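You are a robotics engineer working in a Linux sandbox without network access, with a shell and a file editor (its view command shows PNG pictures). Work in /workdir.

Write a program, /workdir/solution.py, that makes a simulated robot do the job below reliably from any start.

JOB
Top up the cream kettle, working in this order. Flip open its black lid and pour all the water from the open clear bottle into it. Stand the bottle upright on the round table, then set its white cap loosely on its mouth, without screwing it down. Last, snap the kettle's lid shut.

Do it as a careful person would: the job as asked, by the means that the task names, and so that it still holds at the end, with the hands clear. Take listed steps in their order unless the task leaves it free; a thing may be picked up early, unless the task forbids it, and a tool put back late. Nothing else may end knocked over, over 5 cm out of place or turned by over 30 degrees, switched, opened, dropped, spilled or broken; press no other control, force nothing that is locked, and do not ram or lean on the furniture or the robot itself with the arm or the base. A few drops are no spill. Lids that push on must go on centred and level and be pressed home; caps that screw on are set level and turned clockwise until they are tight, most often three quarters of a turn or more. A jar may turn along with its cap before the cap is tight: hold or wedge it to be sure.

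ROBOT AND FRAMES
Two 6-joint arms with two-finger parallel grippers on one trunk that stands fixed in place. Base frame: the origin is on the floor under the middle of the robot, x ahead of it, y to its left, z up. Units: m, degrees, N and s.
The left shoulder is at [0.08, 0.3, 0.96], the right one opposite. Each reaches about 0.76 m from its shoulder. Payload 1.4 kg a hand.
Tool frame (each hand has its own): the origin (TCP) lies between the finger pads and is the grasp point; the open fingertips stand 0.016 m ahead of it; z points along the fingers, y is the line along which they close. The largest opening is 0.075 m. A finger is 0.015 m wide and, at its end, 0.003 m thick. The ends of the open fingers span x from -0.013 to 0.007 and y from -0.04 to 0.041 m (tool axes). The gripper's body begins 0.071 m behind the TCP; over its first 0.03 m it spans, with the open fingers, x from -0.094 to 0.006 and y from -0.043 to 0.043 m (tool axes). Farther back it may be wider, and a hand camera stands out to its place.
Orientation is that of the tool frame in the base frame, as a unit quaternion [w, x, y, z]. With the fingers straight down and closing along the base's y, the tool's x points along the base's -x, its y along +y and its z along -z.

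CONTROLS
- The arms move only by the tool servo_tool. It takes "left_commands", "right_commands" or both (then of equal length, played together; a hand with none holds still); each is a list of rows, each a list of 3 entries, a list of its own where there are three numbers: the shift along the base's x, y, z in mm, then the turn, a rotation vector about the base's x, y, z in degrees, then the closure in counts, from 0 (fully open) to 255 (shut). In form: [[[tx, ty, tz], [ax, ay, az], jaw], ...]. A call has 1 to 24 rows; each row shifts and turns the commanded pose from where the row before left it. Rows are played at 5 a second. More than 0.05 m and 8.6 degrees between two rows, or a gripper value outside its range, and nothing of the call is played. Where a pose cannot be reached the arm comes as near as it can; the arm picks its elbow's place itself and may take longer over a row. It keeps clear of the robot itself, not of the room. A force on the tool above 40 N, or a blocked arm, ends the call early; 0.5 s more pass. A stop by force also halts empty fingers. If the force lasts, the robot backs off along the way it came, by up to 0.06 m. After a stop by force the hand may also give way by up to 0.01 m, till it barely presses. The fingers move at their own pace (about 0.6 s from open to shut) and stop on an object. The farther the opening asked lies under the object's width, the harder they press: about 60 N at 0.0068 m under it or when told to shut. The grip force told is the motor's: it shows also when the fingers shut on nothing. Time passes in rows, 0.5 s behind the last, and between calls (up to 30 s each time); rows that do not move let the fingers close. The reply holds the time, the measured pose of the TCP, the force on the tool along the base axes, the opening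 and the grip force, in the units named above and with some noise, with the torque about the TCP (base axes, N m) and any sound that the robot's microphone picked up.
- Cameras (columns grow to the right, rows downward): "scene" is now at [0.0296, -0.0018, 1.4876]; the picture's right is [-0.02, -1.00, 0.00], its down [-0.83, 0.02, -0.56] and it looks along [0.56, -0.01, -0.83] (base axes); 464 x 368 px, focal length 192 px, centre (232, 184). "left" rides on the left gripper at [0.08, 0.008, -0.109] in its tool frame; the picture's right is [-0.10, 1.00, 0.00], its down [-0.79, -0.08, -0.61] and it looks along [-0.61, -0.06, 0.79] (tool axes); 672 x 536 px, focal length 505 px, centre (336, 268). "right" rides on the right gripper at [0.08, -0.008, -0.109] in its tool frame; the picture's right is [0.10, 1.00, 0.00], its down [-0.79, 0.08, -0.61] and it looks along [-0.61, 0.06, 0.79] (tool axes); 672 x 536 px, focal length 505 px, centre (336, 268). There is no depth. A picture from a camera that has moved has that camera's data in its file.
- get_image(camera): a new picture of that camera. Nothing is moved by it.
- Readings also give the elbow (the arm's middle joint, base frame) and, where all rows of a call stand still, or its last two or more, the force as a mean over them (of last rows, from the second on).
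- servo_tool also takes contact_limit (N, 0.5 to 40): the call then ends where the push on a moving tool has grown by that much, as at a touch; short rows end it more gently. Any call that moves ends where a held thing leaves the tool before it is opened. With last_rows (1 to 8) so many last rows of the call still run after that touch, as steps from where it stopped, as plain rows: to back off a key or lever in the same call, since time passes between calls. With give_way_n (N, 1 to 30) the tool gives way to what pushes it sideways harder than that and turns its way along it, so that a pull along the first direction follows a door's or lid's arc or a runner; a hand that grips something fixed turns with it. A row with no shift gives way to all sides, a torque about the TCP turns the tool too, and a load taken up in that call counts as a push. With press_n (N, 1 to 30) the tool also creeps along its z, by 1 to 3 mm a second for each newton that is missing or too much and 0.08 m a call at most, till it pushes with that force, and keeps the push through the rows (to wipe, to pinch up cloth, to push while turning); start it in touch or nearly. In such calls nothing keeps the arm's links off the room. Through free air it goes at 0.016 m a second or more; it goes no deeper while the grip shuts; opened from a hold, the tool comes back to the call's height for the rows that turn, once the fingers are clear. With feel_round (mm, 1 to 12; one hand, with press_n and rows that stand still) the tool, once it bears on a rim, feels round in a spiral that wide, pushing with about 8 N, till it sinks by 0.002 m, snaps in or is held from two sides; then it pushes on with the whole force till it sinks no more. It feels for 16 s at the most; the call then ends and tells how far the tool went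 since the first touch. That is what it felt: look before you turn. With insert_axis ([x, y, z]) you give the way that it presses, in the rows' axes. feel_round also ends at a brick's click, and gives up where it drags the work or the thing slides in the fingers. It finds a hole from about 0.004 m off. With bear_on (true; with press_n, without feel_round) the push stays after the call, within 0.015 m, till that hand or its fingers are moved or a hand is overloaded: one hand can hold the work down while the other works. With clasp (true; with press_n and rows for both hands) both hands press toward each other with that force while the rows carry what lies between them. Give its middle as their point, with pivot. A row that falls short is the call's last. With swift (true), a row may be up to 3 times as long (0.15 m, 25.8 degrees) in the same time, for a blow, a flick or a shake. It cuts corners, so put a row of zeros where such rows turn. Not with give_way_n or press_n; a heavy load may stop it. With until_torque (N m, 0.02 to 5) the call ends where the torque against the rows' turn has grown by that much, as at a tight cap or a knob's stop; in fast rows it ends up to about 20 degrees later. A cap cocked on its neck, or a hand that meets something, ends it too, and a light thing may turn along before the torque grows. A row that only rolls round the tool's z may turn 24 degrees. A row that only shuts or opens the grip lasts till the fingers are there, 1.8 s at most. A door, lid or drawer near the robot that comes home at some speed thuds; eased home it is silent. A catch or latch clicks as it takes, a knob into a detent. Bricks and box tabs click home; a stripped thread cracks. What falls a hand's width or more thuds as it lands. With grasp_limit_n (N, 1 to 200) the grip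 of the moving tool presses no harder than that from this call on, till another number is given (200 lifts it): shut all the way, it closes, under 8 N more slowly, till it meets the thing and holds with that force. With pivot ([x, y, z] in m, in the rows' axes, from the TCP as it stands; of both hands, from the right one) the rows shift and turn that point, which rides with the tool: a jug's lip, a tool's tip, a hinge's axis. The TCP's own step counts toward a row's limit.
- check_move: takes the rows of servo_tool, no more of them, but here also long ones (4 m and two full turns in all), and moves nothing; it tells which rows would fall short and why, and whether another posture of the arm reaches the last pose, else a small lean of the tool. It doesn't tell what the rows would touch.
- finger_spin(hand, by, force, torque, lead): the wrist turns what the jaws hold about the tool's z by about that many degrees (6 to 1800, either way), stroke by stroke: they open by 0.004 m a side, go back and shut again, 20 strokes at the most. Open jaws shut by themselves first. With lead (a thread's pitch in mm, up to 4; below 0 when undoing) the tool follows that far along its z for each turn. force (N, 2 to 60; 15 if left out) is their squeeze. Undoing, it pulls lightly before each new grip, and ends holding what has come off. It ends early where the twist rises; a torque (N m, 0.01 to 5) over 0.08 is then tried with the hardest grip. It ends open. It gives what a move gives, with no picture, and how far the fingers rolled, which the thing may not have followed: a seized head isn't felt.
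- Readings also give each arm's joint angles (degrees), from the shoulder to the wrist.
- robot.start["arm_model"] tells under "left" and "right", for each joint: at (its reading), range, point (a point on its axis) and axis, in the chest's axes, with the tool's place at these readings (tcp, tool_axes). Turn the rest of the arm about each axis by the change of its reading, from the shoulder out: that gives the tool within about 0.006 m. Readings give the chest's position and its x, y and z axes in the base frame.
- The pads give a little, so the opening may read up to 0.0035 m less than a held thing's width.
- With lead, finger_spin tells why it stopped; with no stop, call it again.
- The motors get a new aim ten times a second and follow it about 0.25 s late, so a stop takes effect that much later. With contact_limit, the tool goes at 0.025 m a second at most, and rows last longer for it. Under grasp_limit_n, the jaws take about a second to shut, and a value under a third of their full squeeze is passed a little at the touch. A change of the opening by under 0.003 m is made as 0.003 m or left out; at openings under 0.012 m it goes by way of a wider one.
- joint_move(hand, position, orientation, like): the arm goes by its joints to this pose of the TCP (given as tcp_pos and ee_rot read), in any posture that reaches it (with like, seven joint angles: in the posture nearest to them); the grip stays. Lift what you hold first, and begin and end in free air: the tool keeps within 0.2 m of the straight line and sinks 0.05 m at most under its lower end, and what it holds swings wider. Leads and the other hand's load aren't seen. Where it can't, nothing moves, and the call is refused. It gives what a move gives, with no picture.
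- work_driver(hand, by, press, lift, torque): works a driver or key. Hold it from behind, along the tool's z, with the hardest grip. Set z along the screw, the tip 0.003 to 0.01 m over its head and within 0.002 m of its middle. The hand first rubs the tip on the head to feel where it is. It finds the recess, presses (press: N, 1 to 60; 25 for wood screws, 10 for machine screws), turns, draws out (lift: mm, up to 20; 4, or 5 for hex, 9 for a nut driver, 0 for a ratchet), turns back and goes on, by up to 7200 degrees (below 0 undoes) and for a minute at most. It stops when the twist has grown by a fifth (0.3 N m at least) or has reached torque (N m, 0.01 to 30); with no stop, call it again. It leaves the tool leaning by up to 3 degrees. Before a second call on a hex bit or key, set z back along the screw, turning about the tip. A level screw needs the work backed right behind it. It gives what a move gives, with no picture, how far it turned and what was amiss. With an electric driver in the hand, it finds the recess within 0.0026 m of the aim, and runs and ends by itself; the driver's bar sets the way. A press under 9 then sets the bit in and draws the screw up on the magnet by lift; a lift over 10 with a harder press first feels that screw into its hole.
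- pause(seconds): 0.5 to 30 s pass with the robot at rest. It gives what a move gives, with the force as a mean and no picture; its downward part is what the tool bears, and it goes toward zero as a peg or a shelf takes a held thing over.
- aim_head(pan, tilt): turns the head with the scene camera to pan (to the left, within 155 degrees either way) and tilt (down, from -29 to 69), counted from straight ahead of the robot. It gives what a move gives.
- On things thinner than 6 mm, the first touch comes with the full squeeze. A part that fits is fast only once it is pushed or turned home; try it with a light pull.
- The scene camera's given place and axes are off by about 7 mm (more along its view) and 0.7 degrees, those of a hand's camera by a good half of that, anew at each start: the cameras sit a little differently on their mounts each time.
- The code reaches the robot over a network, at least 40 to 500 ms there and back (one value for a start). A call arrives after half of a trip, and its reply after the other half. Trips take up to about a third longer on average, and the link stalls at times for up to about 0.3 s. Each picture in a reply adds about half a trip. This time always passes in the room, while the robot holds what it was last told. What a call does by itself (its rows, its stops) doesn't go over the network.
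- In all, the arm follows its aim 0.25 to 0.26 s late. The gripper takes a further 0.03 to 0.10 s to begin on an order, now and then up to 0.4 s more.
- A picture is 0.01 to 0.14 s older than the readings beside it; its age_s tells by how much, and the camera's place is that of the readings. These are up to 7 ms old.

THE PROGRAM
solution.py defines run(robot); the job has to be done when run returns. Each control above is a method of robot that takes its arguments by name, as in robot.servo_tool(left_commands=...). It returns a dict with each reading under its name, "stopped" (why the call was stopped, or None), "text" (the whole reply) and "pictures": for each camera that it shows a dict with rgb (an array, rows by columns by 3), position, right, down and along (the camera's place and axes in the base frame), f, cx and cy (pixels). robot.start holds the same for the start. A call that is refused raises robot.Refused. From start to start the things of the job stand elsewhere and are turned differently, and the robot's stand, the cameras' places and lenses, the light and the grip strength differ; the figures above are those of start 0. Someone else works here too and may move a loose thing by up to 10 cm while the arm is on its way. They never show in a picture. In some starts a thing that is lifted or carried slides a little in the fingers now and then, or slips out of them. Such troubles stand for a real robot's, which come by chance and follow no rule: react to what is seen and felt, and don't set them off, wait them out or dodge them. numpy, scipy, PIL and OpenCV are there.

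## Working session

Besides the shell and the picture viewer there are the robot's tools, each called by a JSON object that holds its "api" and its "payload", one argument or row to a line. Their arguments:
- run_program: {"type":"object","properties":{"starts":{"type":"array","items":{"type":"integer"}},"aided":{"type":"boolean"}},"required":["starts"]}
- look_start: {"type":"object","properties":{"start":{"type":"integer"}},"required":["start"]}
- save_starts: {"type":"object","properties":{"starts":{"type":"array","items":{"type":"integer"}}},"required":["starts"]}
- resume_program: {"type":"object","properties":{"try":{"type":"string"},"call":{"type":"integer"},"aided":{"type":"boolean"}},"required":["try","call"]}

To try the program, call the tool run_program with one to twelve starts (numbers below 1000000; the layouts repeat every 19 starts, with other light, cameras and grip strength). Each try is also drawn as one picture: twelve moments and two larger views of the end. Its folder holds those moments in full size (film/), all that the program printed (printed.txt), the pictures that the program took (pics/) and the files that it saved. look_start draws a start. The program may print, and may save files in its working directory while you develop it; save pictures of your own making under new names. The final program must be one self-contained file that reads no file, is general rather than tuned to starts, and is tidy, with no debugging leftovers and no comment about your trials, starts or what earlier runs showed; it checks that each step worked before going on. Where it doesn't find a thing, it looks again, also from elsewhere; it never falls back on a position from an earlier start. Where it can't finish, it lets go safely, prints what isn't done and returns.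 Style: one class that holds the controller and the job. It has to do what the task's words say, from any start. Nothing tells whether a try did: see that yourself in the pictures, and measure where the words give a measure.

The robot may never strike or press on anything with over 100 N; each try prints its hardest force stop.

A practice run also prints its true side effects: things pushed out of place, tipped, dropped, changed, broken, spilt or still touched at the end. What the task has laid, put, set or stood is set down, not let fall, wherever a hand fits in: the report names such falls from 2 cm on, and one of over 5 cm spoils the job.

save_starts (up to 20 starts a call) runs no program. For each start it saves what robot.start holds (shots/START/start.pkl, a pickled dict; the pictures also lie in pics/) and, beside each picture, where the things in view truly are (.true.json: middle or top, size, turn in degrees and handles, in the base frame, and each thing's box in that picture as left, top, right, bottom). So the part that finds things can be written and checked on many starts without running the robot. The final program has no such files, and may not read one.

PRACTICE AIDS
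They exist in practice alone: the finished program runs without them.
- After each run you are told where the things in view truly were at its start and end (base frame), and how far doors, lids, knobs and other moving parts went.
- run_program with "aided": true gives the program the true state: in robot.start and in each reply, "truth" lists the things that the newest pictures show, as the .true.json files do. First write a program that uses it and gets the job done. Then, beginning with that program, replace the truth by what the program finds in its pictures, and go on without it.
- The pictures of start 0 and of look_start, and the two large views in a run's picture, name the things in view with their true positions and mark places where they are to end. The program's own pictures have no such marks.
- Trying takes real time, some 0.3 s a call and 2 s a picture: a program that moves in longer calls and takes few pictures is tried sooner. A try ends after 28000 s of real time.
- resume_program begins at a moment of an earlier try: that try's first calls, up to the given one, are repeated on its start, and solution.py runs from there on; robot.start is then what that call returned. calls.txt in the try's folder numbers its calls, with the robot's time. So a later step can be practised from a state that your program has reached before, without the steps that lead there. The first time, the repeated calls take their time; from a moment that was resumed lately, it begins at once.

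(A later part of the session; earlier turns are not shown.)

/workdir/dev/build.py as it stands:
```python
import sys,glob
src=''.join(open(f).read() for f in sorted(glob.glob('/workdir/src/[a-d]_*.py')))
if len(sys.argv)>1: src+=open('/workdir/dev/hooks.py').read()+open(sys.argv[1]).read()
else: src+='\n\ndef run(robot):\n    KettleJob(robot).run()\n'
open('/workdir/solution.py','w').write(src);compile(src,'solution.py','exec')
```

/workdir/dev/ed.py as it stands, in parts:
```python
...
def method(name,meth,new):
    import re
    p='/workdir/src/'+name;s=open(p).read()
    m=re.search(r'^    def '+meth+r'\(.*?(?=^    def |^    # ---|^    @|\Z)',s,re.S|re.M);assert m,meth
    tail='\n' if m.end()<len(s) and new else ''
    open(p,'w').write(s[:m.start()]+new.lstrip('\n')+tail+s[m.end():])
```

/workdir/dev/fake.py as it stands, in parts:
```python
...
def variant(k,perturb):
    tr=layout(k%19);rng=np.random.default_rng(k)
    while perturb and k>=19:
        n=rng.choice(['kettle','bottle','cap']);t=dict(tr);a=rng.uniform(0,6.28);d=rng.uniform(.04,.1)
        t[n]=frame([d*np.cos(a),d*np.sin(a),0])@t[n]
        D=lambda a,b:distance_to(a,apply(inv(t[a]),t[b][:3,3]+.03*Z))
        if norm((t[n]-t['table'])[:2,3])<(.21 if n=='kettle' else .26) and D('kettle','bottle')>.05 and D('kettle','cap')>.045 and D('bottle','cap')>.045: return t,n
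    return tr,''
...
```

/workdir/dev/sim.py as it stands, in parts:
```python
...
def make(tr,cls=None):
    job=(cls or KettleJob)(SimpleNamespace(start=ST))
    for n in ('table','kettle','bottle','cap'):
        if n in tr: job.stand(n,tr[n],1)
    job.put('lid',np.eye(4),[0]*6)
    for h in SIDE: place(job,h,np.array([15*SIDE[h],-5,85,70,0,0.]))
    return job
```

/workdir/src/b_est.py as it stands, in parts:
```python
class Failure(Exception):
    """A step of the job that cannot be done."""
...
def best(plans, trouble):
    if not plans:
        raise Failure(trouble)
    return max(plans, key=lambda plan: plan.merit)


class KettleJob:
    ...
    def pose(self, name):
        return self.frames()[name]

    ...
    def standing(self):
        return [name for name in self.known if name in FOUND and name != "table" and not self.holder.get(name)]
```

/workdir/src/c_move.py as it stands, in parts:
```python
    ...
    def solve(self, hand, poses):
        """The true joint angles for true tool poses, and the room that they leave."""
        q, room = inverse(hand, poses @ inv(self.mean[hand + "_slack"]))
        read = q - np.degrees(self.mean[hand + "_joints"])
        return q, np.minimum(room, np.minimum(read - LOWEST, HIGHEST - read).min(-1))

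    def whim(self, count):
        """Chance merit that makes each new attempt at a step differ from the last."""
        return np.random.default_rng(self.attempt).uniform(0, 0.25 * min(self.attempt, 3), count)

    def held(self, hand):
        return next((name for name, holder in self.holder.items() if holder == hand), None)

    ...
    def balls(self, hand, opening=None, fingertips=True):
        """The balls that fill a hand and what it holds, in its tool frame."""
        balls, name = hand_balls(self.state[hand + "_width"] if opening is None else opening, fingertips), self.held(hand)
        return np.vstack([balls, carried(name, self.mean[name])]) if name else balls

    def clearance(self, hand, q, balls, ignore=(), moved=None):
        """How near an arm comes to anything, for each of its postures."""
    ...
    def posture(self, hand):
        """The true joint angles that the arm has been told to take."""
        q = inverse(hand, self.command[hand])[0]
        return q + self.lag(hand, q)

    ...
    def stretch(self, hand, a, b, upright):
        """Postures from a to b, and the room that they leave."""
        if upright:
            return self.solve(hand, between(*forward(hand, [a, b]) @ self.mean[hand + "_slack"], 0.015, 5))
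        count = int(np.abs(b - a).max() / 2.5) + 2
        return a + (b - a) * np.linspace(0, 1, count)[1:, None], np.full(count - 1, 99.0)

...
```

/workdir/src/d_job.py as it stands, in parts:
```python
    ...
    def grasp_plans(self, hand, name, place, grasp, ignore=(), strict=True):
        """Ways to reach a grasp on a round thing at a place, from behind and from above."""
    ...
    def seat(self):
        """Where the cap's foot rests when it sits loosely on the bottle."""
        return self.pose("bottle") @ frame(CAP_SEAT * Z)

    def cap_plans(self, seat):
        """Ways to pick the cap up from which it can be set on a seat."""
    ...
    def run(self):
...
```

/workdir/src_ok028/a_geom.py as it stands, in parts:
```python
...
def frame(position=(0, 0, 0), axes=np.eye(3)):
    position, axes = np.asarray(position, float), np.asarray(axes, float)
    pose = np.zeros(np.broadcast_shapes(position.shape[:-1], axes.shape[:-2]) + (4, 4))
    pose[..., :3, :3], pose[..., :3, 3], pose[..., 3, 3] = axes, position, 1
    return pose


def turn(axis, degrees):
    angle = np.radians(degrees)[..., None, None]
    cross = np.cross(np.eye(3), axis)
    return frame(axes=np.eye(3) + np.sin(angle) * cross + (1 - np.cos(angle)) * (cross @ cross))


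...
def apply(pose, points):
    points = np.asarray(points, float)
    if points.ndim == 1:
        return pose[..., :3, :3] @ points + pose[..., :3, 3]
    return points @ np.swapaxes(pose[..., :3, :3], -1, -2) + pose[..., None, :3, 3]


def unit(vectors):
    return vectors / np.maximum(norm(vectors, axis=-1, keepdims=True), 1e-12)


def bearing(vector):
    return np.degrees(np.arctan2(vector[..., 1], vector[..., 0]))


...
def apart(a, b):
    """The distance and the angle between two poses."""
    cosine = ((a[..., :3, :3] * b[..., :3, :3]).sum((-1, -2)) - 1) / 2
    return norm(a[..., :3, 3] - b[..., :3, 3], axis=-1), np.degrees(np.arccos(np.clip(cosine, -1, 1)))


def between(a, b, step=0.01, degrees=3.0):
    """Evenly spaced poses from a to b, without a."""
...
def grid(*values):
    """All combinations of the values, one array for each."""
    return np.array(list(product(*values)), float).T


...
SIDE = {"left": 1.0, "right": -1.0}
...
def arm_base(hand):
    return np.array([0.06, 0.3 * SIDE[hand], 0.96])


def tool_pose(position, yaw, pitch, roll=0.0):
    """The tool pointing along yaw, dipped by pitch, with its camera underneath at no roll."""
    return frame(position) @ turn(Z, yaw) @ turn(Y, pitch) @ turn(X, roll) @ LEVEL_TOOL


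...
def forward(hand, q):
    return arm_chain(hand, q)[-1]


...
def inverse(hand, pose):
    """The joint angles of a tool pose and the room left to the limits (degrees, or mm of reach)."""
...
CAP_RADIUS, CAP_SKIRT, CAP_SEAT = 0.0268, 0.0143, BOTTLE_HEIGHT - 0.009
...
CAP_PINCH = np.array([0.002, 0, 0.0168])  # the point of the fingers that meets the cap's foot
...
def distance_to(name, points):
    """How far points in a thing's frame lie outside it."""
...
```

```bash
cd /workdir/dev; cat sim.py; cat ed.py; cat > t16.py <<'EOF'
from fake import *
class F(Fake):
    def route(s,hand,goal):
        try: return super().route(hand,goal)
        except Failure:
            st=s.posture(hand);b=s.balls(hand)
            print('NO ROUTE',hand,'held',s.held(hand),'start',st.round(),forward(hand,st)[:3,3].round(3),'goal',goal.round(),forward(hand,goal)[:3,3].round(3),'gaps',s.clearance(hand,np.array([st,goal]),b).round(3),
              'room',s.solve(hand,forward(hand,np.array([st,goal])))[1].round(1), 'yaw',bearing(forward(hand,st)[:3,2]).round(),bearing(forward(hand,goal)[:3,2]).round())
            if s.held(hand):
                p,r=s.stretch(hand,st,goal,True);print(r.round(),s.clearance(hand,p,b).round(3))
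            raise
for k in eval(sys.argv[1]):
    tr,n=variant(k,1);j=make(tr,F);j.phase='';j.minroom=99;j.robot.Refused=KeyboardInterrupt
    print(k,n,*[tr[x][:2,3].round(2) for x in('kettle','bottle','cap','table')],round(bearing(tr['kettle'][:2,0])));j.run()
EOF
python3 build.py; time python3 t16.py '[4,23]'
```

```text
import sys,glob,json,pickle,time
exec(''.join(open(f).read() for f in sorted(glob.glob('/workdir/src/[a-d]_*.py')))+open('/workdir/dev/hooks.py').read())
def layout(s):
    return truth_of(json.load(open(f'/workdir/shots/{s}/pics/000_scene.true.json'))['things'])
ST=pickle.load(open('/workdir/shots/0/start.pkl','rb'))
def place(job,h,q):
    P=forward(h,q);job.read[h]=job.command[h]=P;s=SIDE[h]
    job.state=dict(job.state);job.state[h+'_joint angles']=[-s*q[0],q[1],0,q[2],q[3],90+s*q[4],-s*q[5]]
def make(tr,cls=None):
    job=(cls or KettleJob)(SimpleNamespace(start=ST))
    for n in ('table','kettle','bottle','cap'):
        if n in tr: job.stand(n,tr[n],1)
    job.put('lid',np.eye(4),[0]*6)
    for h in SIDE: place(job,h,np.array([15*SIDE[h],-5,85,70,0,0.]))
    return job
def edit(name,*pairs):
    p='/workdir/src/'+name if '/' not in name else name;s=open(p).read()
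    for a,b in zip(pairs[::2],pairs[1::2]):
        assert s.count(a)==1,(s.count(a),a)
        s=s.replace(a,b)
    open(p,'w').write(s)
def method(name,meth,new):
    import re
    p='/workdir/src/'+name;s=open(p).read()
    m=re.search(r'^    def '+meth+r'\(.*?(?=^    def |^    # ---|^    @|\Z)',s,re.S|re.M);assert m,meth
    tail='\n' if m.end()<len(s) and new else ''
    open(p,'w').write(s[:m.start()]+new.lstrip('\n')+tail+s[m.end():])
4  [0.48 0.12] [ 0.46 -0.15] [ 0.37 -0.2 ] [ 0.53 -0.05] -118
NO ROUTE left held bottle start [ 10.   6. 151. -56. -47.   9.] [0.453 0.247 0.938] goal [-51.  46. 101. -46.  40.  -7.] [ 0.509 -0.094  0.892] gaps [0.029 0.031] room [24.  41.8] yaw -38.0 -11.0
[23. 23. 23. 23. 23. 24. 24. 23. 23. 23. 23. 24. 24. 25. 26. 27. 28. 30. 31. 33. 35. 37. 39. 42.] [ 0.015  0.    -0.014 -0.028 -0.042 -0.056 -0.07  -0.084 -0.097 -0.084 -0.07  -0.057 -0.043 -0.03  -0.016 -0.019 -0.017 -0.02  -0.007 -0.006 -0.002  0.007
  0.019  0.031]
Trying to stand the bottle on the table: the left hand has no clear way.
NO ROUTE left held bottle start [ 10.   6. 151. -56. -47.   9.] [0.453 0.247 0.938] goal [-51.  46. 101. -46.  40.  -7.] [ 0.509 -0.094  0.892] gaps [0.029 0.031] room [24.  41.8] yaw -38.0 -11.0
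[23. 23. 23. 23. 23. 24. 24. 23. 23. 23. 23. 24. 24. 25. 26. 27. 28. 30. 31. 33. 35. 37. 39. 42.] [ 0.015  0.    -0.014 -0.028 -0.042 -0.056 -0.07  -0.084 -0.097 -0.084 -0.07  -0.057 -0.043 -0.03  -0.016 -0.019 -0.017 -0.02  -0.007 -0.006 -0.002  0.007
  0.019  0.031]
Trying to stand the bottle on the table: the left hand has no clear way.
NO ROUTE left held bottle start [ 10.   6. 151. -56. -47.   9.] [0.453 0.247 0.938] goal [-49.  54.  85. -40.  26.  -4.] [ 0.54  -0.153  0.892] gaps [0.029 0.056] room [24.  48.1] yaw -38.0 -23.0
[24. 24. 24. 25. 25. 26. 25. 25. 25. 25. 25. 26. 26. 27. 27. 28. 29. 30. 32. 33. 34. 36. 38. 39. 41. 43. 46. 48.] [ 0.014 -0.    -0.015 -0.029 -0.043 -0.056 -0.07  -0.084 -0.09  -0.08  -0.069 -0.055 -0.041 -0.032 -0.034 -0.024 -0.022 -0.021 -0.014 -0.012 -0.019 -0.014
 -0.003  0.011  0.026  0.041  0.056  0.056]
Trying to stand the bottle on the table: the left hand has no clear way.
The kettle is topped up and shut, and the bottle stands on the table with its cap on.
23 kettle [0.45 0.08] [ 0.46 -0.15] [ 0.37 -0.2 ] [ 0.53 -0.05] -118
NO ROUTE left held bottle start [-58.  46.  97. -34.  38. -12.] [ 0.456 -0.147  0.877] goal [  3.   3. 150. -42. -43.  15.] [0.439 0.212 0.923] gaps [0.035 0.029] room [50.2 25.4] yaw -18.0 -42.0
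[52. 49. 47. 45. 43. 42. 40. 39. 38. 37. 36. 35. 34. 32. 30. 29. 27. 26. 25. 25. 24. 24. 24. 25. 25.] [ 0.022  0.01  -0.001 -0.008 -0.01  -0.01  -0.019 -0.02  -0.021 -0.022 -0.032 -0.043 -0.057 -0.07  -0.084 -0.096 -0.084 -0.07  -0.055 -0.042 -0.028 -0.014
  0.001  0.015  0.029]
Trying to pour the water into the kettle: the left hand has no clear way.
NO ROUTE left held bottle start [-58.  46.  97. -34.  38. -12.] [ 0.456 -0.147  0.877] goal [  2.   2. 151. -42. -42.  14.] [0.437 0.212 0.923] gaps [0.035 0.029] room [50.2 24.4] yaw -18.0 -41.0
[52. 50. 47. 45. 43. 42. 40. 39. 38. 37. 36. 35. 34. 32. 30. 29. 27. 26. 25. 24. 24. 23. 23. 24. 24.] [ 0.022  0.01  -0.001 -0.008 -0.01  -0.01  -0.019 -0.02  -0.021 -0.023 -0.032 -0.044 -0.057 -0.07  -0.084 -0.097 -0.084 -0.07  -0.055 -0.042 -0.028 -0.014
  0.001  0.015  0.029]
Trying to pour the water into the kettle: the left hand has no clear way.
NO ROUTE left held bottle start [-58.  46.  97. -34.  38. -12.] [ 0.456 -0.147  0.877] goal [  4.   4. 147. -39. -48.  17.] [0.441 0.212 0.923] gaps [0.035 0.028] room [50.2 27.8] yaw -18.0 -46.0
[52. 49. 47. 45. 43. 41. 40. 39. 37. 36. 36. 35. 34. 32. 31. 29. 28. 27. 26. 26. 26. 26. 26. 27. 28.] [ 0.022  0.009 -0.001 -0.009 -0.01  -0.011 -0.019 -0.021 -0.021 -0.023 -0.032 -0.044 -0.058 -0.071 -0.084 -0.094 -0.084 -0.069 -0.055 -0.042 -0.028 -0.014
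  0.     0.015  0.028]
Trying to pour the water into the kettle: the left hand has no clear way.
NO ROUTE left held bottle start [ -4.  -1. 155. -48. -25.   7.] [0.436 0.211 0.923] goal [-51.  57.  74. -22.  37. -12.] [ 0.539 -0.154  0.877] gaps [0.03  0.053] room [19.6 51.2] yaw -30.0 -13.0
[20. 21. 23. 24. 26. 27. 29. 32. 34. 37. 37. 38. 39. 40. 42. 43. 45. 46. 48. 50. 52. 54. 55. 54. 53. 51.] [ 0.015  0.001 -0.013 -0.027 -0.04  -0.051 -0.063 -0.067 -0.071 -0.066 -0.056 -0.043 -0.032 -0.035 -0.038 -0.026 -0.017 -0.018 -0.019 -0.031 -0.022 -0.006
  0.009  0.025  0.041  0.053]
Trying to stand the bottle on the table: the left hand has no clear way.
NO ROUTE left held bottle start [ -4.  -1. 155. -48. -25.   7.] [0.436 0.211 0.923] goal [-51.  57.  74. -22.  37. -12.] [ 0.539 -0.154  0.877] gaps [0.03  0.053] room [19.6 51.2] yaw -30.0 -13.0
[20. 21. 23. 24. 26. 27. 29. 32. 34. 37. 37. 38. 39. 40. 42. 43. 45. 46. 48. 50. 52. 54. 55. 54. 53. 51.] [ 0.015  0.001 -0.013 -0.027 -0.04  -0.051 -0.063 -0.067 -0.071 -0.066 -0.056 -0.043 -0.032 -0.035 -0.038 -0.026 -0.017 -0.018 -0.019 -0.031 -0.022 -0.006
  0.009  0.025  0.041  0.053]
Trying to stand the bottle on the table: the left hand has no clear way.
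NO ROUTE left held bottle start [ -4.  -1. 155. -48. -25.   7.] [0.436 0.211 0.923] goal [-55.  55.  77. -15.  54. -22.] [ 0.509 -0.125  0.877] gaps [0.03  0.048] room [19.6 33.8] yaw -30.0 2.0
[20. 21. 22. 23. 24. 26. 28. 31. 33. 36. 38. 39. 41. 42. 44. 46. 49. 47. 44. 42. 40. 38. 36. 34.] [ 0.015  0.001 -0.013 -0.027 -0.041 -0.053 -0.064 -0.073 -0.077 -0.073 -0.064 -0.054 -0.04  -0.027 -0.023 -0.02  -0.019 -0.019 -0.005  0.002  0.012  0.023
  0.035  0.048]
Trying to stand the bottle on the table: the left hand has no clear way.
NO ROUTE left held bottle start [ -4.  -1. 155. -48. -25.   7.] [0.436 0.211 0.923] goal [-52.  60.  68. -21.  31.  -9.] [ 0.54  -0.183  0.877] gaps [0.03 0.05] room [19.6 56.9] yaw -30.0 -20.0
[20. 21. 23. 24. 26. 27. 29. 31. 34. 36. 37. 38. 39. 40. 41. 42. 43. 45. 46. 48. 50. 52. 54. 56. 58. 59. 58. 57.] [ 0.015  0.001 -0.014 -0.028 -0.041 -0.053 -0.063 -0.07  -0.073 -0.068 -0.058 -0.045 -0.033 -0.03  -0.037 -0.031 -0.02  -0.018 -0.019 -0.023 -0.033 -0.02
 -0.005  0.01   0.025  0.041  0.05   0.05 ]
Trying to stand the bottle on the table: the left hand has no clear way.
NO ROUTE left held bottle start [ -4.  -1. 155. -48. -25.   7.] [0.436 0.211 0.923] goal [-51.  63.  64. -21.  18.  -5.] [ 0.54  -0.212  0.877] gaps [0.03  0.047] room [19.6 47.9] yaw -30.0 -32.0
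[20. 21. 23. 24. 26. 27. 29. 31. 33. 35. 37. 38. 38. 39. 40. 41. 42. 43. 45. 46. 47. 49. 51. 53. 55. 57. 59. 61. 58. 48.] [ 0.015  0.001 -0.014 -0.028 -0.042 -0.054 -0.063 -0.073 -0.075 -0.069 -0.06  -0.046 -0.034 -0.023 -0.033 -0.04  -0.029 -0.019 -0.019 -0.013 -0.022 -0.033
 -0.023 -0.009  0.006  0.02   0.029  0.037  0.044  0.047]
Trying to stand the bottle on the table: the left hand has no clear way.
NO ROUTE left held bottle start [ -4.  -1. 155. -48. -25.   7.] [0.436 0.211 0.923] goal [-54.  62.  64. -13.  48. -17.] [ 0.539 -0.155  0.877] gaps [0.03  0.048] room [19.6 40. ] yaw -30.0 -3.0
[20. 21. 22. 24. 26. 27. 30. 32. 34. 37. 38. 39. 40. 42. 43. 45. 47. 49. 52. 51. 49. 47. 45. 43. 42. 40.] [ 0.015  0.001 -0.014 -0.027 -0.04  -0.051 -0.063 -0.067 -0.069 -0.066 -0.055 -0.044 -0.032 -0.039 -0.028 -0.017 -0.018 -0.017 -0.023 -0.016 -0.001  0.015
  0.031  0.048  0.052  0.048]
Trying to stand the bottle on the table: the left hand has no clear way.
NO ROUTE left held bottle start [ -4.  -1. 155. -48. -25.   7.] [0.436 0.211 0.923] goal [-49.  69.  51. -14.  18.  -5.] [ 0.57  -0.212  0.877] gaps [0.03  0.032] room [19.6 27.1] yaw -30.0 -30.0
[21. 22. 23. 25. 27. 29. 31. 33. 35. 37. 38. 39. 39. 40. 41. 42. 44. 45. 47. 48. 50. 52. 53. 56. 58. 60. 60. 54. 41. 27.] [ 0.015  0.001 -0.014 -0.027 -0.04  -0.051 -0.061 -0.065 -0.067 -0.06  -0.051 -0.039 -0.025 -0.024 -0.028 -0.036 -0.035 -0.026 -0.021 -0.019 -0.013 -0.013
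 -0.004  0.     0.004  0.011  0.02   0.026  0.029  0.032]
Trying to stand the bottle on the table: the left hand has no clear way.
NO ROUTE left held bottle start [ -4.  -1. 155. -48. -25.   7.] [0.436 0.211 0.923] goal [-55.  55.  77. -15.  54. -22.] [ 0.509 -0.125  0.877] gaps [0.03  0.048] room [19.6 33.8] yaw -30.0 2.0
[20. 21. 22. 23. 24. 26. 28. 31. 33. 36. 38. 39. 41. 42. 44. 46. 49. 47. 44. 42. 40. 38. 36. 34.] [ 0.015  0.001 -0.013 -0.027 -0.041 -0.053 -0.064 -0.073 -0.077 -0.073 -0.064 -0.054 -0.04  -0.027 -0.023 -0.02  -0.019 -0.019 -0.005  0.002  0.012  0.023
  0.035  0.048]
Trying to stand the bottle on the table: the left hand has no clear way.
Not done: stand the bottle on the table; set the cap on the bottle; shut the kettle's lid.
NO ROUTE left held bottle start [ -4.  -1. 155. -48. -25.   7.] [0.436 0.211 0.923] goal [-55.  55.  77. -15.  54. -22.] [ 0.509 -0.125  0.877] gaps [0.03  0.048] room [19.6 33.8] yaw -30.0 2.0
[20. 21. 22. 23. 24. 26. 28. 31. 33. 36. 38. 39. 41. 42. 44. 46. 49. 47. 44. 42. 40. 38. 36. 34.] [ 0.015  0.001 -0.013 -0.027 -0.041 -0.053 -0.064 -0.073 -0.077 -0.073 -0.064 -0.054 -0.04  -0.027 -0.023 -0.02  -0.019 -0.019 -0.005  0.002  0.012  0.023
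  0.035  0.048]
The hands could not be cleared: the left hand has no clear way.
real	1m14.330s
user	1m13.570s
sys	0m0.355s
```

```bash
cd /workdir/dev; cat > t17.py <<'EOF'
from fake import *
class F(Fake):
    def route(s,hand,goal):
        try: return super().route(hand,goal)
        except Failure:
            st=s.posture(hand);b=s.balls(hand);P=forward(hand,st);G=forward(hand,goal)
            print('NO ROUTE',P[:3,3].round(2),G[:3,3].round(2), inv(s.mean['bottle'])[:3,3])
            for y in (0.25,0.15,0.08,0.0,-0.08):
              print('y',y)
              for z in np.arange(1.35,0.9,-0.05):
                row=[]
                for x in np.arange(0.25,0.7,0.05):
                    yaws=np.arange(-90,60,10.)
                    T=frame([x,y,z])@turn(Z,yaws-bearing(P[:3,2]))@frame(axes=P[:3,:3])
                    q,r=s.solve(hand,T);c=s.clearance(hand,q,b);c[r<5]=-1
                    i=c.argmax();row.append('%3.0f/%3.0f'%(c[i]*1000,yaws[i]) if c[i]>0 else '   -   ' if c[i]==-1 else '   x   ')
                print('%.2f'%z,*row)
            raise SystemExit
for k in eval(sys.argv[1]):
    tr,n=variant(k,1);j=make(tr,F);j.phase='';j.minroom=99;j.robot.Refused=KeyboardInterrupt
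    print(k,n,*[tr[x][:2,3].round(2) for x in('kettle','bottle','cap','table')],round(bearing(tr['kettle'][:2,0])));j.run()
EOF
python3 t17.py '[4]'
```

```text
4  [0.48 0.12] [ 0.46 -0.15] [ 0.37 -0.2 ] [ 0.53 -0.05] -118
NO ROUTE [0.45 0.25 0.94] [ 0.51 -0.09  0.89] [-0.006  0.     0.112]
y 0.25
1.35  72/-30  72/-40  72/-50  72/-50  72/-40  72/-20    -       -       -   
1.30  72/-40  72/-50  72/-50  72/-60  72/-60  72/-50  72/-40  72/-10    -   
1.25  70/-40  72/-50  72/-60  72/-60  72/-60  72/-60  72/-60  72/-40  72/-20
1.20  64/-40  72/-50  72/-60  72/-60  72/-70  72/-70  72/-60  72/-50  72/-40
1.15  58/-40  72/ 30  72/-60  72/-60  72/-70  72/-70  72/-70  72/-60  72/-40
1.10  70/ 20  72/-60  72/-60  72/-70  72/-70  72/-70  72/-70  72/-60  72/-50
1.05  59/ 20  59/-50  72/-60  72/ 50  53/ 40  40/ 40  50/ 10  72/-60  72/-50
1.00   9/ 20  53/-60  72/-70  63/ 40  46/ 40  30/ 30  42/  0  72/-40  72/-40
0.95    x     53/-60  72/-70  57/ 30  40/ 30  29/ 20  40/-20  70/-60  72/-30
y 0.15
1.35  72/-70  72/-70  72/-70  72/-60  72/-50    -       -       -       -   
1.30  72/-70  72/-80  72/-80  72/-70  72/-70  72/-60  72/-40    -       -   
1.25  72/-80  72/-80  72/-80  72/-80  72/-80  72/-70  72/-60  72/-50    -   
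1.20  72/-80  72/-80  72/-80  72/-30  72/-80  72/-80  72/-70  72/-60  72/-40
1.15  72/-80  72/-80  57/ 30  35/ 20  37/ 40  55/ 10  72/-80  72/-60  72/-50
1.10  72/ 10  72/-80  41/ 30  24/ 40  33/ 40  51/-10  72/-60  72/-70  72/-50
1.05  59/  0  72/-90  41/ 30  22/ 40  22/ 40  22/-70  22/  0  50/-40  72/-50
1.00  64/-90  72/-90  37/-90    x       x       x       x     36/-60  67/-60
0.95  52/-90  72/-90  31/-90    x       x       x       x     32/-50  60/-60
y 0.08
1.35  72/-90  72/-80  72/-70  72/-60  72/-40    -       -       -       -   
1.30  72/-90  72/-90  72/-90  72/-80  72/-70  72/-60  72/-40    -       -   
1.25  72/-90  72/-90  72/-90  72/-90  72/-80  72/-80  72/-60  72/-40    -   
1.20  72/-90  72/-90  72/-90  66/ 30  66/ 30  70/ 30  72/-70  72/-60  72/-30
1.15  72/-90  72/-90  45/-90  18/-60  18/-50  20/ 40  43/ 30  72/-60  72/-40
1.10  72/-90  72/-90  27/-90    x       x       x     28/ 40  72/-50  72/-50
1.05  64/-90  72/-90  25/-90    x       x       x     23/-40  50/-80  62/-60
1.00  64/-90  67/-70  20/-40    x       x       x       x     37/-90  58/-70
0.95  52/-90  63/-70  20/-40    x       x       x       x     33/-80  57/-70
y 0.0
1.35  72/-90  72/-80  72/-70  72/-50    -       -       -       -       -   
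1.30  72/-90  72/-90  72/-90  72/-80  72/-70  72/-50    -       -       -   
1.25  72/-90  72/-90  72/-90  72/-90  72/-90  72/-70  72/-60    -       -   
1.20  72/-90  72/-90  72/-90  72/-90  72/-90  72/-80  72/-70  72/-50    -   
1.15  72/-90  72/-90  72/-80  50/-70  40/-60  38/-70  56/-80  69/ 10  64/-50
1.10  72/-90  72/-90  66/-70  33/-70  16/-30  21/-80  38/-80  64/ 20  62/-60
1.05  64/-90  72/-90  53/-60  30/-50  17/-90  17/-90  36/ 20  55/ 30  56/-70
1.00  64/-90  72/-70  30/-70    x       x      8/ 20  19/ 30  38/-90  53/ 20
0.95  52/-90  63/-70  25/-60    x       x      5/ 30  12/ 30  34/-90  44/-80
y -0.08
1.35  72/-90  72/-70    -       -       -       -       -       -       -   
1.30  72/-90  72/-90  72/-90  72/-70  72/-50    -       -       -       -   
1.25  72/-90  72/-90  72/-90  72/-90  72/-80  72/-60    -       -       -   
1.20  72/-90  72/-90  72/-90  72/-90  72/-90  72/-80  72/-50    -       -   
1.15  72/-90  72/-90  72/-90  72/-70  72/-50  72/-30  72/-20  68/-20    -   
1.10  72/-90  72/-90  72/-70  72/-60  72/-40  72/-20  72/-10  67/-10  58/-20
1.05  64/-90  72/-90  72/-70  72/-50  72/-20  72/-10  72/-10  67/-10  56/-10
1.00  64/-90  72/-90  72/-60  55/-50  57/-10  69/ 10  64/  0  61/  0  49/  0
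0.95  52/-90  72/-90  71/-60  52/-50  54/-10  66/ 10  60/ 10  55/  0  40/  0
```

```bash
cd /workdir/dev; cat > e1.py <<'EOF'
from ed import *
method('c_move.py','route','''
    def detours(self, hand, ends, wanted):
        """Clear postures to go by: some strewn about the straight way, then the ends raised and drawn in."""
        random = np.random.default_rng(self.attempt)
        share, size = random.uniform(size=(2, 1500))
        line = between(*ends, 0.005, 2)
        strewn = line[(share * len(line)).astype(int)]
        shifts = (random.normal(size=(1500, 3)) * 0.12 + [-0.03, 0, 0.1]) * size[:, None]
        if not self.held(hand):
            strewn = strewn @ turn(Y, random.normal(size=1500) * 30 * size)
        strewn = frame(strewn[:, :3, 3] + shifts, (turn(Z, random.normal(size=1500) * 30 * size) @ strewn)[:, :3, :3])
        straighten, up, back = grid((0, 1), np.arange(0.04, 0.36, 0.05), (0, 0.1, 0.2))[..., None]
        outward = unit((ends[:, :3, 3] - arm_base(hand)) * [1, 1, 0])
        spins = turn(Z, straighten * (bearing(outward) - bearing(np.cross(ends[:, :3, 1], Z))))
        drawn_in = frame(ends[:, :3, 3] + up[..., None] * Z - back[..., None] * outward, (spins @ ends)[..., :3, :3])

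        def free(poses):
            q, room = self.solve(hand, poses)
            q = q[room > 5][:400]
            return q[self.clearance(hand, q, self.balls(hand)) > wanted] if len(q) else q

        vias = free(strewn)
        vias = vias[np.argsort(norm(vias[:, None] - inverse(hand, ends)[0], axis=2).sum(1))]
        vias = vias[np.unique(np.geomspace(1, len(vias), 40).astype(int)) - 1] if len(vias) else vias
        return [*vias, *free(drawn_in.reshape(-1, 4, 4))]

    def route(self, hand, goal):
        """A clear path to the joint angles, on which a held thing stays upright.

        Where the straight way is barred, ways grow from both ends through the detours until two meet."""
        start, balls = self.posture(hand), self.balls(hand)
        gaps, ends = self.clearance(hand, np.array([start, goal]), balls), forward(hand, [start, goal])

        def extend(ways, via, wanted):
            for way in ways:
                path, room = self.stretch(hand, way[-1], via, self.held(hand))
                distance, angle = apart(forward(hand, path)[:, None], ends)
                needed = np.minimum((gaps - 0.004 + 0.15 * distance + 0.0003 * angle).min(-1), wanted)
                if room.min() >= 1 and (self.clearance(hand, path, balls) > needed).all():
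                    return [np.vstack([way, path])]
            return []

        for wanted in (0.04, 0.025, 0.015):
            for way in extend([start[None]], goal, wanted):
                return way[1:]
            vias, trees = self.detours(hand, ends, wanted), ({-1: start[None]}, {-1: goal[None]})
            for branching, (i, via) in product((False, True, True), enumerate(vias)):
                for tree in [tree for tree in trees if i not in tree]:
                    nearest = sorted(tree.values(), key=lambda way: norm(way[-1] - via))[:2] if branching else [tree[-1]]
                    tree.update((i, way) for way in extend(nearest, via, wanted))
                if all(i in tree for tree in trees):
                    return np.vstack([trees[0][i][1:], trees[1][i][-2::-1]])
        raise Failure(f"the {hand} hand has no clear way")
''')
EOF
python3 e1.py; python3 - <<'EOF'
import sys; sys.path.insert(0,'/workdir/dev')
from sim import *
for yaw,p in ((0,0),(30,60),(-50,89),(20,100)):
    T=tool_pose(np.zeros(3),yaw,p);print(bearing(np.cross(T[:3,1],Z)))
EOF
time python3 t16.py '[4,23]'
```

```text
0.0
29.999999999999996
-50.0
20.0
4  [0.48 0.12] [ 0.46 -0.15] [ 0.37 -0.2 ] [ 0.53 -0.05] -118
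The kettle is topped up and shut, and the bottle stands on the table with its cap on.
23 kettle [0.45 0.08] [ 0.46 -0.15] [ 0.37 -0.2 ] [ 0.53 -0.05] -118
The kettle is topped up and shut, and the bottle stands on the table with its cap on.
real	0m19.841s
user	0m19.659s
sys	0m0.355s
```

```bash
cd /workdir/dev; cat > t18.py <<'EOF'
from fake import *
class F(Fake):
    def pick_cap(s):
        print('bottle',s.pose('bottle')[:3,3].round(3),'cap',s.pose('cap')[:3,3].round(3))
        for hand,pitch in product(SIDE,(42,50,58,66,74,82)):
            grasp = tool_pose(0.0015 * Z, 0, pitch) @ frame(-CAP_PINCH)
            a=s.grasp_plans(hand,'cap',s.pose('cap'),grasp);b=s.grasp_plans(hand,'cap',s.seat(),grasp,['bottle'])
            print(hand,pitch,len(a),a[0].merit if a else None,len(b),b[0].merit if b else None)
        raise SystemExit
for k in eval(sys.argv[1]):
    tr,n=variant(k,1);j=make(tr,F);j.phase='';j.minroom=99;j.robot.Refused=KeyboardInterrupt
    print(k,n,*[tr[x][:2,3].round(2) for x in('kettle','bottle','cap','table')],round(bearing(tr['kettle'][:2,0])));j.run()
EOF
python3 t18.py '[83]'
```

```text
83 cap [0.49 0.06] [ 0.61 -0.19] [ 0.54 -0.14] [0.63 0.  ] 16
bottle [ 0.705 -0.105  0.72 ] cap [ 0.545 -0.141  0.72 ]
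left 42 0 None 0 None
left 50 0 None 0 None
left 58 0 None 0 None
left 66 0 None 0 None
left 74 0 None 0 None
left 82 0 None 0 None
right 42 13 2.067366545868788 0 None
right 50 28 3.0 0 None
right 58 28 3.0 0 None
right 66 29 3.0 0 None
right 74 29 3.0 0 None
right 82 31 2.7136316134907417 0 None
```

```bash
cd /workdir/dev; cat > t19.py <<'EOF'
from fake import *
class F(Fake):
    def free_spot(self,name):
        hand, centre = self.holder[name], self.pose("table")[:3, 3]
        spots = grid(*[np.linspace(-0.165, 0.165, 12)] * 2, [0]).T
        spots = centre + spots[norm(spots, axis=1) < 0.19]
        gaps = np.array([distance_to(other, apply(inv(self.pose(other)), spots + 0.01 * Z)) for other in self.standing()])
        reach = sum(np.abs(norm((spots - arm_base(side))[:, :2], axis=1) - 0.5) for side in (hand, "left", "right"))
        merit, options = 2 * np.minimum(gaps / 0.14, 1).sum(0) - 2 * reach, []
        print(hand)
        for i in [i for i in np.argsort(-merit) if gaps[:, i].min() > 0.05]:
            p=self.grasp_plans(hand, name, frame(spots[i]), inv(self.mean[name]), strict=False)[:1]
            capping = self.cap_plans(frame(spots[i] + CAP_SEAT * Z))
            print(spots[i].round(2),gaps[:,i].round(3),merit[i].round(2),[round(x.merit,2) for x in p],max((pick.merit for pick in capping), default=0))
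        raise SystemExit
for k in eval(sys.argv[1]):
    tr,n=variant(k,1);j=make(tr,F);j.phase='';j.minroom=99;j.robot.Refused=KeyboardInterrupt
    print(k,n,*[tr[x][:2,3].round(2) for x in('kettle','bottle','cap','table')],round(bearing(tr['kettle'][:2,0])));j.run()
EOF
python3 t19.py '[83]'
```

```text
83 cap [0.49 0.06] [ 0.61 -0.19] [ 0.54 -0.14] [0.63 0.  ] 16
right
[ 0.7  -0.11  0.72] [0.144 0.137] 2.74 [np.float64(2.61)] 0
[ 0.7  -0.16  0.72] [0.181 0.135] 2.71 [np.float64(2.66)] 0
[ 0.7  -0.14  0.72] [0.161 0.134] 2.69 [np.float64(2.65)] 0
[ 0.7  -0.08  0.72] [0.132 0.146] 2.66 [np.float64(2.58)] 0
[ 0.74 -0.11  0.72] [0.171 0.167] 2.62 [np.float64(2.65)] 0
[ 0.74 -0.14  0.72] [0.186 0.164] 2.61 [np.float64(2.66)] 0
[ 0.74 -0.08  0.72] [0.16  0.174] 2.61 [np.float64(2.65)] 0
[ 0.74 -0.04  0.72] [0.154 0.186] 2.6 [np.float64(2.66)] 0
[ 0.74 -0.01  0.72] [0.153 0.201] 2.58 [np.float64(2.66)] 0
[0.74 0.02 0.72] [0.145 0.219] 2.56 [np.float64(2.53)] 0
[ 0.7  -0.04  0.72] [0.124 0.16 ] 2.54 [np.float64(2.65)] 0
[ 0.7  -0.01  0.72] [0.123 0.177] 2.5 [np.float64(2.66)] 0
[ 0.68 -0.16  0.72] [0.161 0.106] 2.45 [np.float64(2.66)] 0
[ 0.76 -0.11  0.72] [0.198 0.196] 2.45 [np.float64(2.66)] 0
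[0.7  0.02 0.72] [0.121 0.197] 2.44 [np.float64(2.55)] 0
[ 0.76 -0.08  0.72] [0.189 0.203] 2.44 [np.float64(2.65)] 0
[ 0.76 -0.04  0.72] [0.184 0.213] 2.43 [np.float64(2.22)] 0
[0.74 0.05 0.72] [0.133 0.239] 2.42 [np.float64(1.02)] 0
[ 0.76 -0.01  0.72] [0.183 0.227] 2.41 [np.float64(1.35)] 0
[ 0.68 -0.14  0.72] [0.139 0.104] 2.41 [np.float64(2.63)] 0
[0.76 0.02 0.72] [0.17  0.243] 2.39 [] 0
[0.76 0.05 0.72] [0.16  0.261] 2.36 [] 0
[0.76 0.08 0.72] [0.155 0.281] 2.33 [] 0
[0.74 0.14 0.72] [0.133 0.308] 2.3 [] 0
[0.68 0.02 0.72] [0.099 0.176] 2.3 [np.float64(2.56)] 0
[0.74 0.08 0.72] [0.127 0.261] 2.3 [] 0
[0.76 0.11 0.72] [0.155 0.303] 2.28 [] 0
[ 0.8  -0.08  0.72] [0.218 0.232] 2.28 [] 0
[ 0.8  -0.04  0.72] [0.214 0.241] 2.26 [] 0
[0.74 0.11 0.72] [0.127 0.284] 2.26 [] 0
[ 0.8  -0.01  0.72] [0.209 0.253] 2.25 [] 0
[0.7  0.16 0.72] [0.122 0.318] 2.24 [] 0
[ 0.68 -0.01  0.72] [0.093 0.154] 2.24 [np.float64(2.46)] 0
[0.8  0.02 0.72] [0.197 0.268] 2.22 [] 0
[0.7  0.05 0.72] [0.107 0.218] 2.21 [np.float64(1.61)] 0
[ 0.68 -0.04  0.72] [0.095 0.135] 2.21 [np.float64(2.51)] 0
[0.8  0.05 0.72] [0.188 0.285] 2.2 [] 0
[ 0.68 -0.11  0.72] [0.119 0.108] 2.2 [np.float64(2.58)] 0
[ 0.64 -0.16  0.72] [0.144 0.076] 2.2 [np.float64(2.66)] 5.733333333333333
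[0.8  0.08 0.72] [0.183 0.303] 2.16 [] 0
[ 0.68 -0.08  0.72] [0.104 0.119] 2.13 [np.float64(2.55)] 0
[0.68 0.16 0.72] [0.101 0.305] 2.11 [] 0
[0.7  0.14 0.72] [0.107 0.292] 2.09 [] 0
[0.58 0.16 0.72] [0.067 0.281] 2.07 [np.float64(-0.97)] 0
[0.7  0.08 0.72] [0.099 0.242] 2.06 [np.float64(0.52)] 0
[0.64 0.02 0.72] [0.071 0.158] 2.06 [np.float64(2.41)] 0
[0.62 0.16 0.72] [0.076 0.287] 2.05 [np.float64(-3.61)] 0
[0.64 0.16 0.72] [0.086 0.295] 2.03 [np.float64(-4.17)] 0
[0.68 0.05 0.72] [0.082 0.2  ] 2.02 [np.float64(2.19)] 0
[0.7  0.11 0.72] [0.099 0.266] 2.02 [np.float64(-1.7)] 0
[0.68 0.14 0.72] [0.084 0.278] 1.91 [np.float64(-2.86)] 0
[ 0.64 -0.01  0.72] [0.063 0.134] 1.88 [np.float64(2.35)] 0
[0.64 0.05 0.72] [0.061 0.184] 1.88 [np.float64(1.79)] 0
[ 0.64 -0.14  0.72] [0.119 0.074] 1.86 [np.float64(2.65)] 5.733333333333333
[0.68 0.08 0.72] [0.073 0.225] 1.85 [np.float64(0.86)] 0
[0.68 0.11 0.72] [0.073 0.251] 1.81 [np.float64(-1.26)] 0
[0.64 0.14 0.72] [0.064 0.266] 1.78 [np.float64(-2.07)] 0
[0.62 0.14 0.72] [0.051 0.258] 1.76 [np.float64(-1.35)] 0
[ 0.46 -0.08  0.72] [0.057 0.076] 1.65 [np.float64(2.89)] 6.0
[0.64 0.11 0.72] [0.05  0.238] 1.64 [np.float64(-0.52)] 0
[ 0.64 -0.11  0.72] [0.096 0.08 ] 1.62 [np.float64(2.61)] 5.199672394183385
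[ 0.64 -0.04  0.72] [0.066 0.112] 1.62 [np.float64(2.51)] 0
[ 0.64 -0.08  0.72] [0.078 0.093] 1.54 [np.float64(2.47)] 0
[ 0.5  -0.08  0.72] [0.055 0.055] 1.38 [np.float64(2.61)] 6.0
[ 0.62 -0.11  0.72] [0.077 0.052] 1.12 [np.float64(2.66)] 5.733333333333333
[ 0.62 -0.08  0.72] [0.054 0.069] 1.03 [np.float64(2.66)] 5.733333333333333
```

```bash
cd /workdir/dev; cat > e2.py <<'EOF'
from ed import *
method('d_job.py','free_spot','''
    def free_spot(self, name):
        """A place on the table for a held thing that leaves room for what is still to do."""
        hand, offsets = self.holder[name], grid(*[np.linspace(-0.165, 0.165, 12)] * 2, [0]).T
        spots = self.pose("table")[:3, 3] + offsets
        gaps = np.array([distance_to(other, apply(inv(self.pose(other)), spots + 0.01 * Z)) for other in self.standing()])
        reach = np.array([norm((spots - arm_base(side))[:, :2], axis=1) for side in (hand, *SIDE)])
        merit = (2 * np.minimum(gaps / 0.14, 1).sum(0) - 2 * np.abs(reach - 0.5).sum(0) - self.whim(len(spots))
                 - 30 * np.maximum(reach.min(0) - 0.58, 0) - 20 * np.maximum(norm(offsets, axis=1) - 0.18, 0))
        roomy, options = [i for i in np.argsort(-merit) if gaps[:, i].min() > 0.055], []
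        for i in roomy[:10] + roomy[10:50:2]:
            for plan in self.grasp_plans(hand, name, frame(spots[i]), inv(self.mean[name]), strict=False)[:1]:
                capping = self.cap_plans(frame(spots[i] + CAP_SEAT * Z)) if name == "bottle" else []
                plan.merit += merit[i] + max((pick.merit for pick in capping), default=0)
                options.append(plan)
        plan = best(options, f"there is no free place for the {name}")
        return plan.base @ plan.poses[1] @ self.mean[name]
''')
EOF
python3 e2.py; (python3 fake.py 'range(0,120,2)' > /tmp/f0.txt 2>&1 &) ; timeout 570 python3 fake.py 'range(1,120,2)' > /tmp/f1.txt 2>&1; cat /tmp/f0.txt /tmp/f1.txt | sort -k2 -n
```

```text
ok   0  18s room 10 [0.53 0.16] [ 0.57 -0.02] [ 0.42 -0.09] -14 {}
ok   1  9s room 9 [0.55 0.07] [ 0.67 -0.19] [ 0.43 -0.17] 74 {}
ok   2  11s room 11 [0.51 0.12] [ 0.61 -0.15] [ 0.43 -0.17] 93 {}
ok   3  5s room 13 [0.68 0.08] [ 0.71 -0.07] [ 0.57 -0.12] 101 {}
ok   4  10s room 10 [0.48 0.12] [ 0.46 -0.15] [ 0.37 -0.2 ] -118 {}
ok   5  10s room 17 [0.55 0.13] [ 0.54 -0.14] [ 0.42 -0.19] 73 {}
ok   6  11s room 6 [0.49 0.01] [ 0.6  -0.18] [ 0.37 -0.25] 27 {}
ok   7  16s room 13 [0.49 0.06] [ 0.61 -0.19] [ 0.47 -0.16] 16 {}
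ok   8  7s room 4 [0.68 0.16] [0.53 0.02] [ 0.48 -0.07] -92 {}
ok   9  14s room 18 [0.48 0.11] [ 0.58 -0.08] [ 0.38 -0.12] 50 {}
ok   10  10s room 11 [0.57 0.16] [ 0.56 -0.04] [ 0.37 -0.07] 67 {}
ok   11  11s room 12 [0.61 0.05] [ 0.43 -0.08] [ 0.46 -0.17] -66 {}
ok   12  10s room 11 [0.6  0.18] [ 0.73 -0.19] [ 0.53 -0.12] -34 {}
ok   13  8s room 11 [0.65 0.03] [ 0.42 -0.26] [ 0.41 -0.17] 16 {}
ok   14  12s room 11 [0.54 0.12] [ 0.45 -0.06] [ 0.37 -0.08] 139 {}
ok   15  8s room 10 [0.64 0.08] [0.49 0.01] [ 0.49 -0.12] -79 {}
ok   16  15s room 9 [0.55 0.2 ] [0.54 0.05] [ 0.42 -0.02] 5 {}
ok   17  9s room 8 [0.55 0.09] [ 0.72 -0.14] [ 0.5  -0.12] -86 {}
ok   18  12s room 11 [0.53 0.14] [ 0.58 -0.02] [ 0.42 -0.05] 102 {}
ok   19 bottle 19s room 10 [0.53 0.16] [ 0.62 -0.05] [ 0.42 -0.09] -14 {}
ok   20 kettle 11s room 16 [0.49 0.06] [ 0.67 -0.19] [ 0.43 -0.17] 74 {}
ok   21 kettle 11s room 12 [0.44 0.07] [ 0.61 -0.15] [ 0.43 -0.17] 93 {}
ok   22 cap 5s room 13 [0.68 0.08] [ 0.71 -0.07] [ 0.59 -0.08] 101 {}
ok   23 kettle 11s room 7 [0.45 0.08] [ 0.46 -0.15] [ 0.37 -0.2 ] -118 {}
ok   24 bottle 11s room 17 [0.55 0.13] [ 0.48 -0.1 ] [ 0.42 -0.19] 73 {}
ok   25 bottle 10s room 6 [0.49 0.01] [ 0.65 -0.18] [ 0.37 -0.25] 27 {}
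ok   26 cap 17s room 13 [0.49 0.06] [ 0.61 -0.19] [ 0.47 -0.12] 16 {}
ok   27 kettle 6s room 12 [0.67 0.2 ] [0.53 0.02] [ 0.48 -0.07] -92 {}
ok   28 bottle 14s room 18 [0.48 0.11] [ 0.65 -0.14] [ 0.38 -0.12] 50 {}
ok   29 kettle 10s room 10 [0.57 0.21] [ 0.56 -0.04] [ 0.37 -0.07] 67 {}
ok   30 kettle 12s room 10 [0.57 0.07] [ 0.43 -0.08] [ 0.46 -0.17] -66 {}
ok   31 cap 12s room 10 [0.6  0.18] [ 0.73 -0.19] [ 0.45 -0.11] -34 {}
ok   32 cap 10s room 11 [0.65 0.03] [ 0.42 -0.26] [ 0.35 -0.2 ] 16 {}
ok   33 bottle 12s room 14 [0.54 0.12] [0.45 0.01] [ 0.37 -0.08] 139 {}
ok   34 kettle 8s room 14 [0.68 0.05] [0.49 0.01] [ 0.49 -0.12] -79 {}
ok   35 bottle 16s room 9 [0.55 0.2 ] [0.59 0.04] [ 0.42 -0.02] 5 {}
ok   36 bottle 11s room 8 [0.55 0.09] [ 0.65 -0.08] [ 0.5  -0.12] -86 {}
ok   37 kettle 12s room 12 [0.51 0.1 ] [ 0.58 -0.02] [ 0.42 -0.05] 102 {}
ok   38 bottle 20s room 10 [0.53 0.16] [ 0.51 -0.09] [ 0.42 -0.09] -14 {}
ok   39 bottle 11s room 9 [0.55 0.07] [ 0.64 -0.12] [ 0.43 -0.17] 74 {}
ok   40 bottle 12s room 16 [0.51 0.12] [ 0.57 -0.24] [ 0.43 -0.17] 93 {}
ok   41 bottle 5s room 13 [0.68 0.08] [ 0.72 -0.11] [ 0.57 -0.12] 101 {}
ok   42 bottle 12s room 9 [0.48 0.12] [ 0.47 -0.24] [ 0.37 -0.2 ] -118 {}
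ok   43 bottle 10s room 15 [0.55 0.13] [ 0.58 -0.13] [ 0.42 -0.19] 73 {}
ok   44 cap 12s room 17 [0.49 0.01] [ 0.6  -0.18] [ 0.37 -0.19] 27 {}
ok   45 bottle 16s room 13 [0.49 0.06] [ 0.64 -0.26] [ 0.47 -0.16] 16 {}
ok   46 cap 6s room 11 [0.68 0.16] [0.53 0.02] [ 0.41 -0.14] -92 {}
ok   47 kettle 13s room 11 [0.48 0.04] [ 0.58 -0.08] [ 0.38 -0.12] 50 {}
ok   48 kettle 11s room 11 [0.51 0.12] [ 0.56 -0.04] [ 0.37 -0.07] 67 {}
ok   49 bottle 11s room 12 [0.61 0.05] [ 0.37 -0.14] [ 0.46 -0.17] -66 {}
ok   50 cap 9s room 12 [0.6  0.18] [ 0.73 -0.19] [ 0.56 -0.18] -34 {}
ok   51 cap 10s room 11 [0.65 0.03] [ 0.42 -0.26] [ 0.42 -0.08] 16 {}
ok   52 cap 12s room 10 [0.54 0.12] [ 0.45 -0.06] [ 0.31 -0.11] 139 {}
ok   53 cap 8s room 10 [0.64 0.08] [0.49 0.01] [ 0.48 -0.18] -79 {}
ok   54 bottle 13s room 13 [0.55 0.2 ] [0.52 0.01] [ 0.42 -0.02] 5 {}
ok   55 cap 8s room 8 [0.55 0.09] [ 0.72 -0.14] [ 0.53 -0.16] -86 {}
ok   56 bottle 11s room 8 [0.53 0.14] [ 0.68 -0.01] [ 0.42 -0.05] 102 {}
ok   57 cap 18s room 11 [0.53 0.16] [ 0.57 -0.02] [ 0.39 -0.03] -14 {}
ok   58 bottle 9s room 9 [0.55 0.07] [ 0.71 -0.23] [ 0.43 -0.17] 74 {}
ok   59 cap 11s room 11 [0.51 0.12] [ 0.61 -0.15] [ 0.46 -0.21] 93 {}
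ok   60 kettle 6s room 5 [0.72 0.09] [ 0.71 -0.07] [ 0.57 -0.12] 101 {}
ok   61 bottle 11s room 8 [0.48 0.12] [ 0.47 -0.23] [ 0.37 -0.2 ] -118 {}
ok   62 bottle 10s room 16 [0.55 0.13] [ 0.54 -0.22] [ 0.42 -0.19] 73 {}
ok   63 bottle 9s room 11 [0.49 0.01] [ 0.65 -0.19] [ 0.37 -0.25] 27 {}
ok   64 bottle 16s room 13 [0.49 0.06] [ 0.57 -0.2 ] [ 0.47 -0.16] 16 {}
ok   65 kettle 8s room 13 [0.62 0.15] [0.53 0.02] [ 0.48 -0.07] -92 {}
ok   66 cap 13s room 15 [0.48 0.11] [ 0.58 -0.08] [ 0.43 -0.08] 50 {}
ok   67 cap 11s room 11 [0.57 0.16] [ 0.56 -0.04] [ 0.42 -0.02] 67 {}
ok   68 bottle 9s room 12 [0.61 0.05] [ 0.36 -0.15] [ 0.46 -0.17] -66 {}
ok   69 kettle 10s room 11 [0.51 0.17] [ 0.73 -0.19] [ 0.53 -0.12] -34 {}
ok   70 bottle 8s room 14 [0.65 0.03] [ 0.5  -0.28] [ 0.41 -0.17] 16 {}
ok   71 kettle 12s room 7 [0.51 0.08] [ 0.45 -0.06] [ 0.37 -0.08] 139 {}
ok   72 cap 8s room 10 [0.64 0.08] [0.49 0.01] [ 0.54 -0.12] -79 {}
ok   73 cap 13s room 14 [0.55 0.2 ] [0.54 0.05] [0.4  0.04] 5 {}
ok   74 kettle 12s room 14 [0.47 0.08] [ 0.72 -0.14] [ 0.5  -0.12] -86 {}
ok   75 bottle 10s room 10 [0.53 0.14] [0.63 0.05] [ 0.42 -0.05] 102 {}
ok   76 bottle 18s room 10 [0.53 0.16] [ 0.65 -0.03] [ 0.42 -0.09] -14 {}
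ok   77 kettle 10s room 12 [0.5  0.05] [ 0.67 -0.19] [ 0.43 -0.17] 74 {}
ok   78 cap 10s room 10 [0.51 0.12] [ 0.61 -0.15] [ 0.5  -0.21] 93 {}
ok   79 cap 5s room 13 [0.68 0.08] [ 0.71 -0.07] [ 0.62 -0.11] 101 {}
ok   80 kettle 11s room 10 [0.48 0.07] [ 0.46 -0.15] [ 0.37 -0.2 ] -118 {}
ok   81 bottle 10s room 16 [0.55 0.13] [ 0.49 -0.13] [ 0.42 -0.19] 73 {}
ok   82 cap 11s room 16 [0.49 0.01] [ 0.6  -0.18] [ 0.43 -0.26] 27 {}
ok   83 cap 17s room 13 [0.49 0.06] [ 0.61 -0.19] [ 0.54 -0.14] 16 {}
ok   84 bottle 6s room 4 [0.68 0.16] [ 0.6  -0.03] [ 0.48 -0.07] -92 {}
ok   85 bottle 14s room 15 [0.48 0.11] [ 0.59 -0.  ] [ 0.38 -0.12] 50 {}
ok   86 cap 10s room 11 [0.57 0.16] [ 0.56 -0.04] [ 0.41 -0.  ] 67 {}
ok   87 bottle 10s room 12 [0.61 0.05] [ 0.36 -0.07] [ 0.46 -0.17] -66 {}
ok   88 kettle 9s room 10 [0.57 0.11] [ 0.73 -0.19] [ 0.53 -0.12] -34 {}
ok   89 bottle 8s room 14 [0.65 0.03] [ 0.49 -0.25] [ 0.41 -0.17] 16 {}
ok   90 bottle 12s room 9 [0.54 0.12] [ 0.43 -0.15] [ 0.37 -0.08] 139 {}
ok   91 cap 8s room 10 [0.64 0.08] [0.49 0.01] [ 0.57 -0.17] -79 {}
ok   92 cap 15s room 15 [0.55 0.2 ] [0.54 0.05] [ 0.46 -0.01] 5 {}
ok   93 cap 11s room 8 [0.55 0.09] [ 0.72 -0.14] [ 0.43 -0.14] -86 {}
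ok   94 kettle 11s room 10 [0.59 0.15] [ 0.58 -0.02] [ 0.42 -0.05] 102 {}
ok   95 bottle 18s room 8 [0.53 0.16] [ 0.62 -0.05] [ 0.42 -0.09] -14 {}
ok   96 kettle 6s room 14 [0.63 0.12] [ 0.67 -0.19] [ 0.43 -0.17] 74 {}
ok   97 cap 10s room 13 [0.51 0.12] [ 0.61 -0.15] [ 0.48 -0.18] 93 {}
ok   98 bottle 5s room 13 [0.68 0.08] [ 0.74 -0.1 ] [ 0.57 -0.12] 101 {}
ok   99 bottle 12s room 10 [0.48 0.12] [ 0.54 -0.16] [ 0.37 -0.2 ] -118 {}
```

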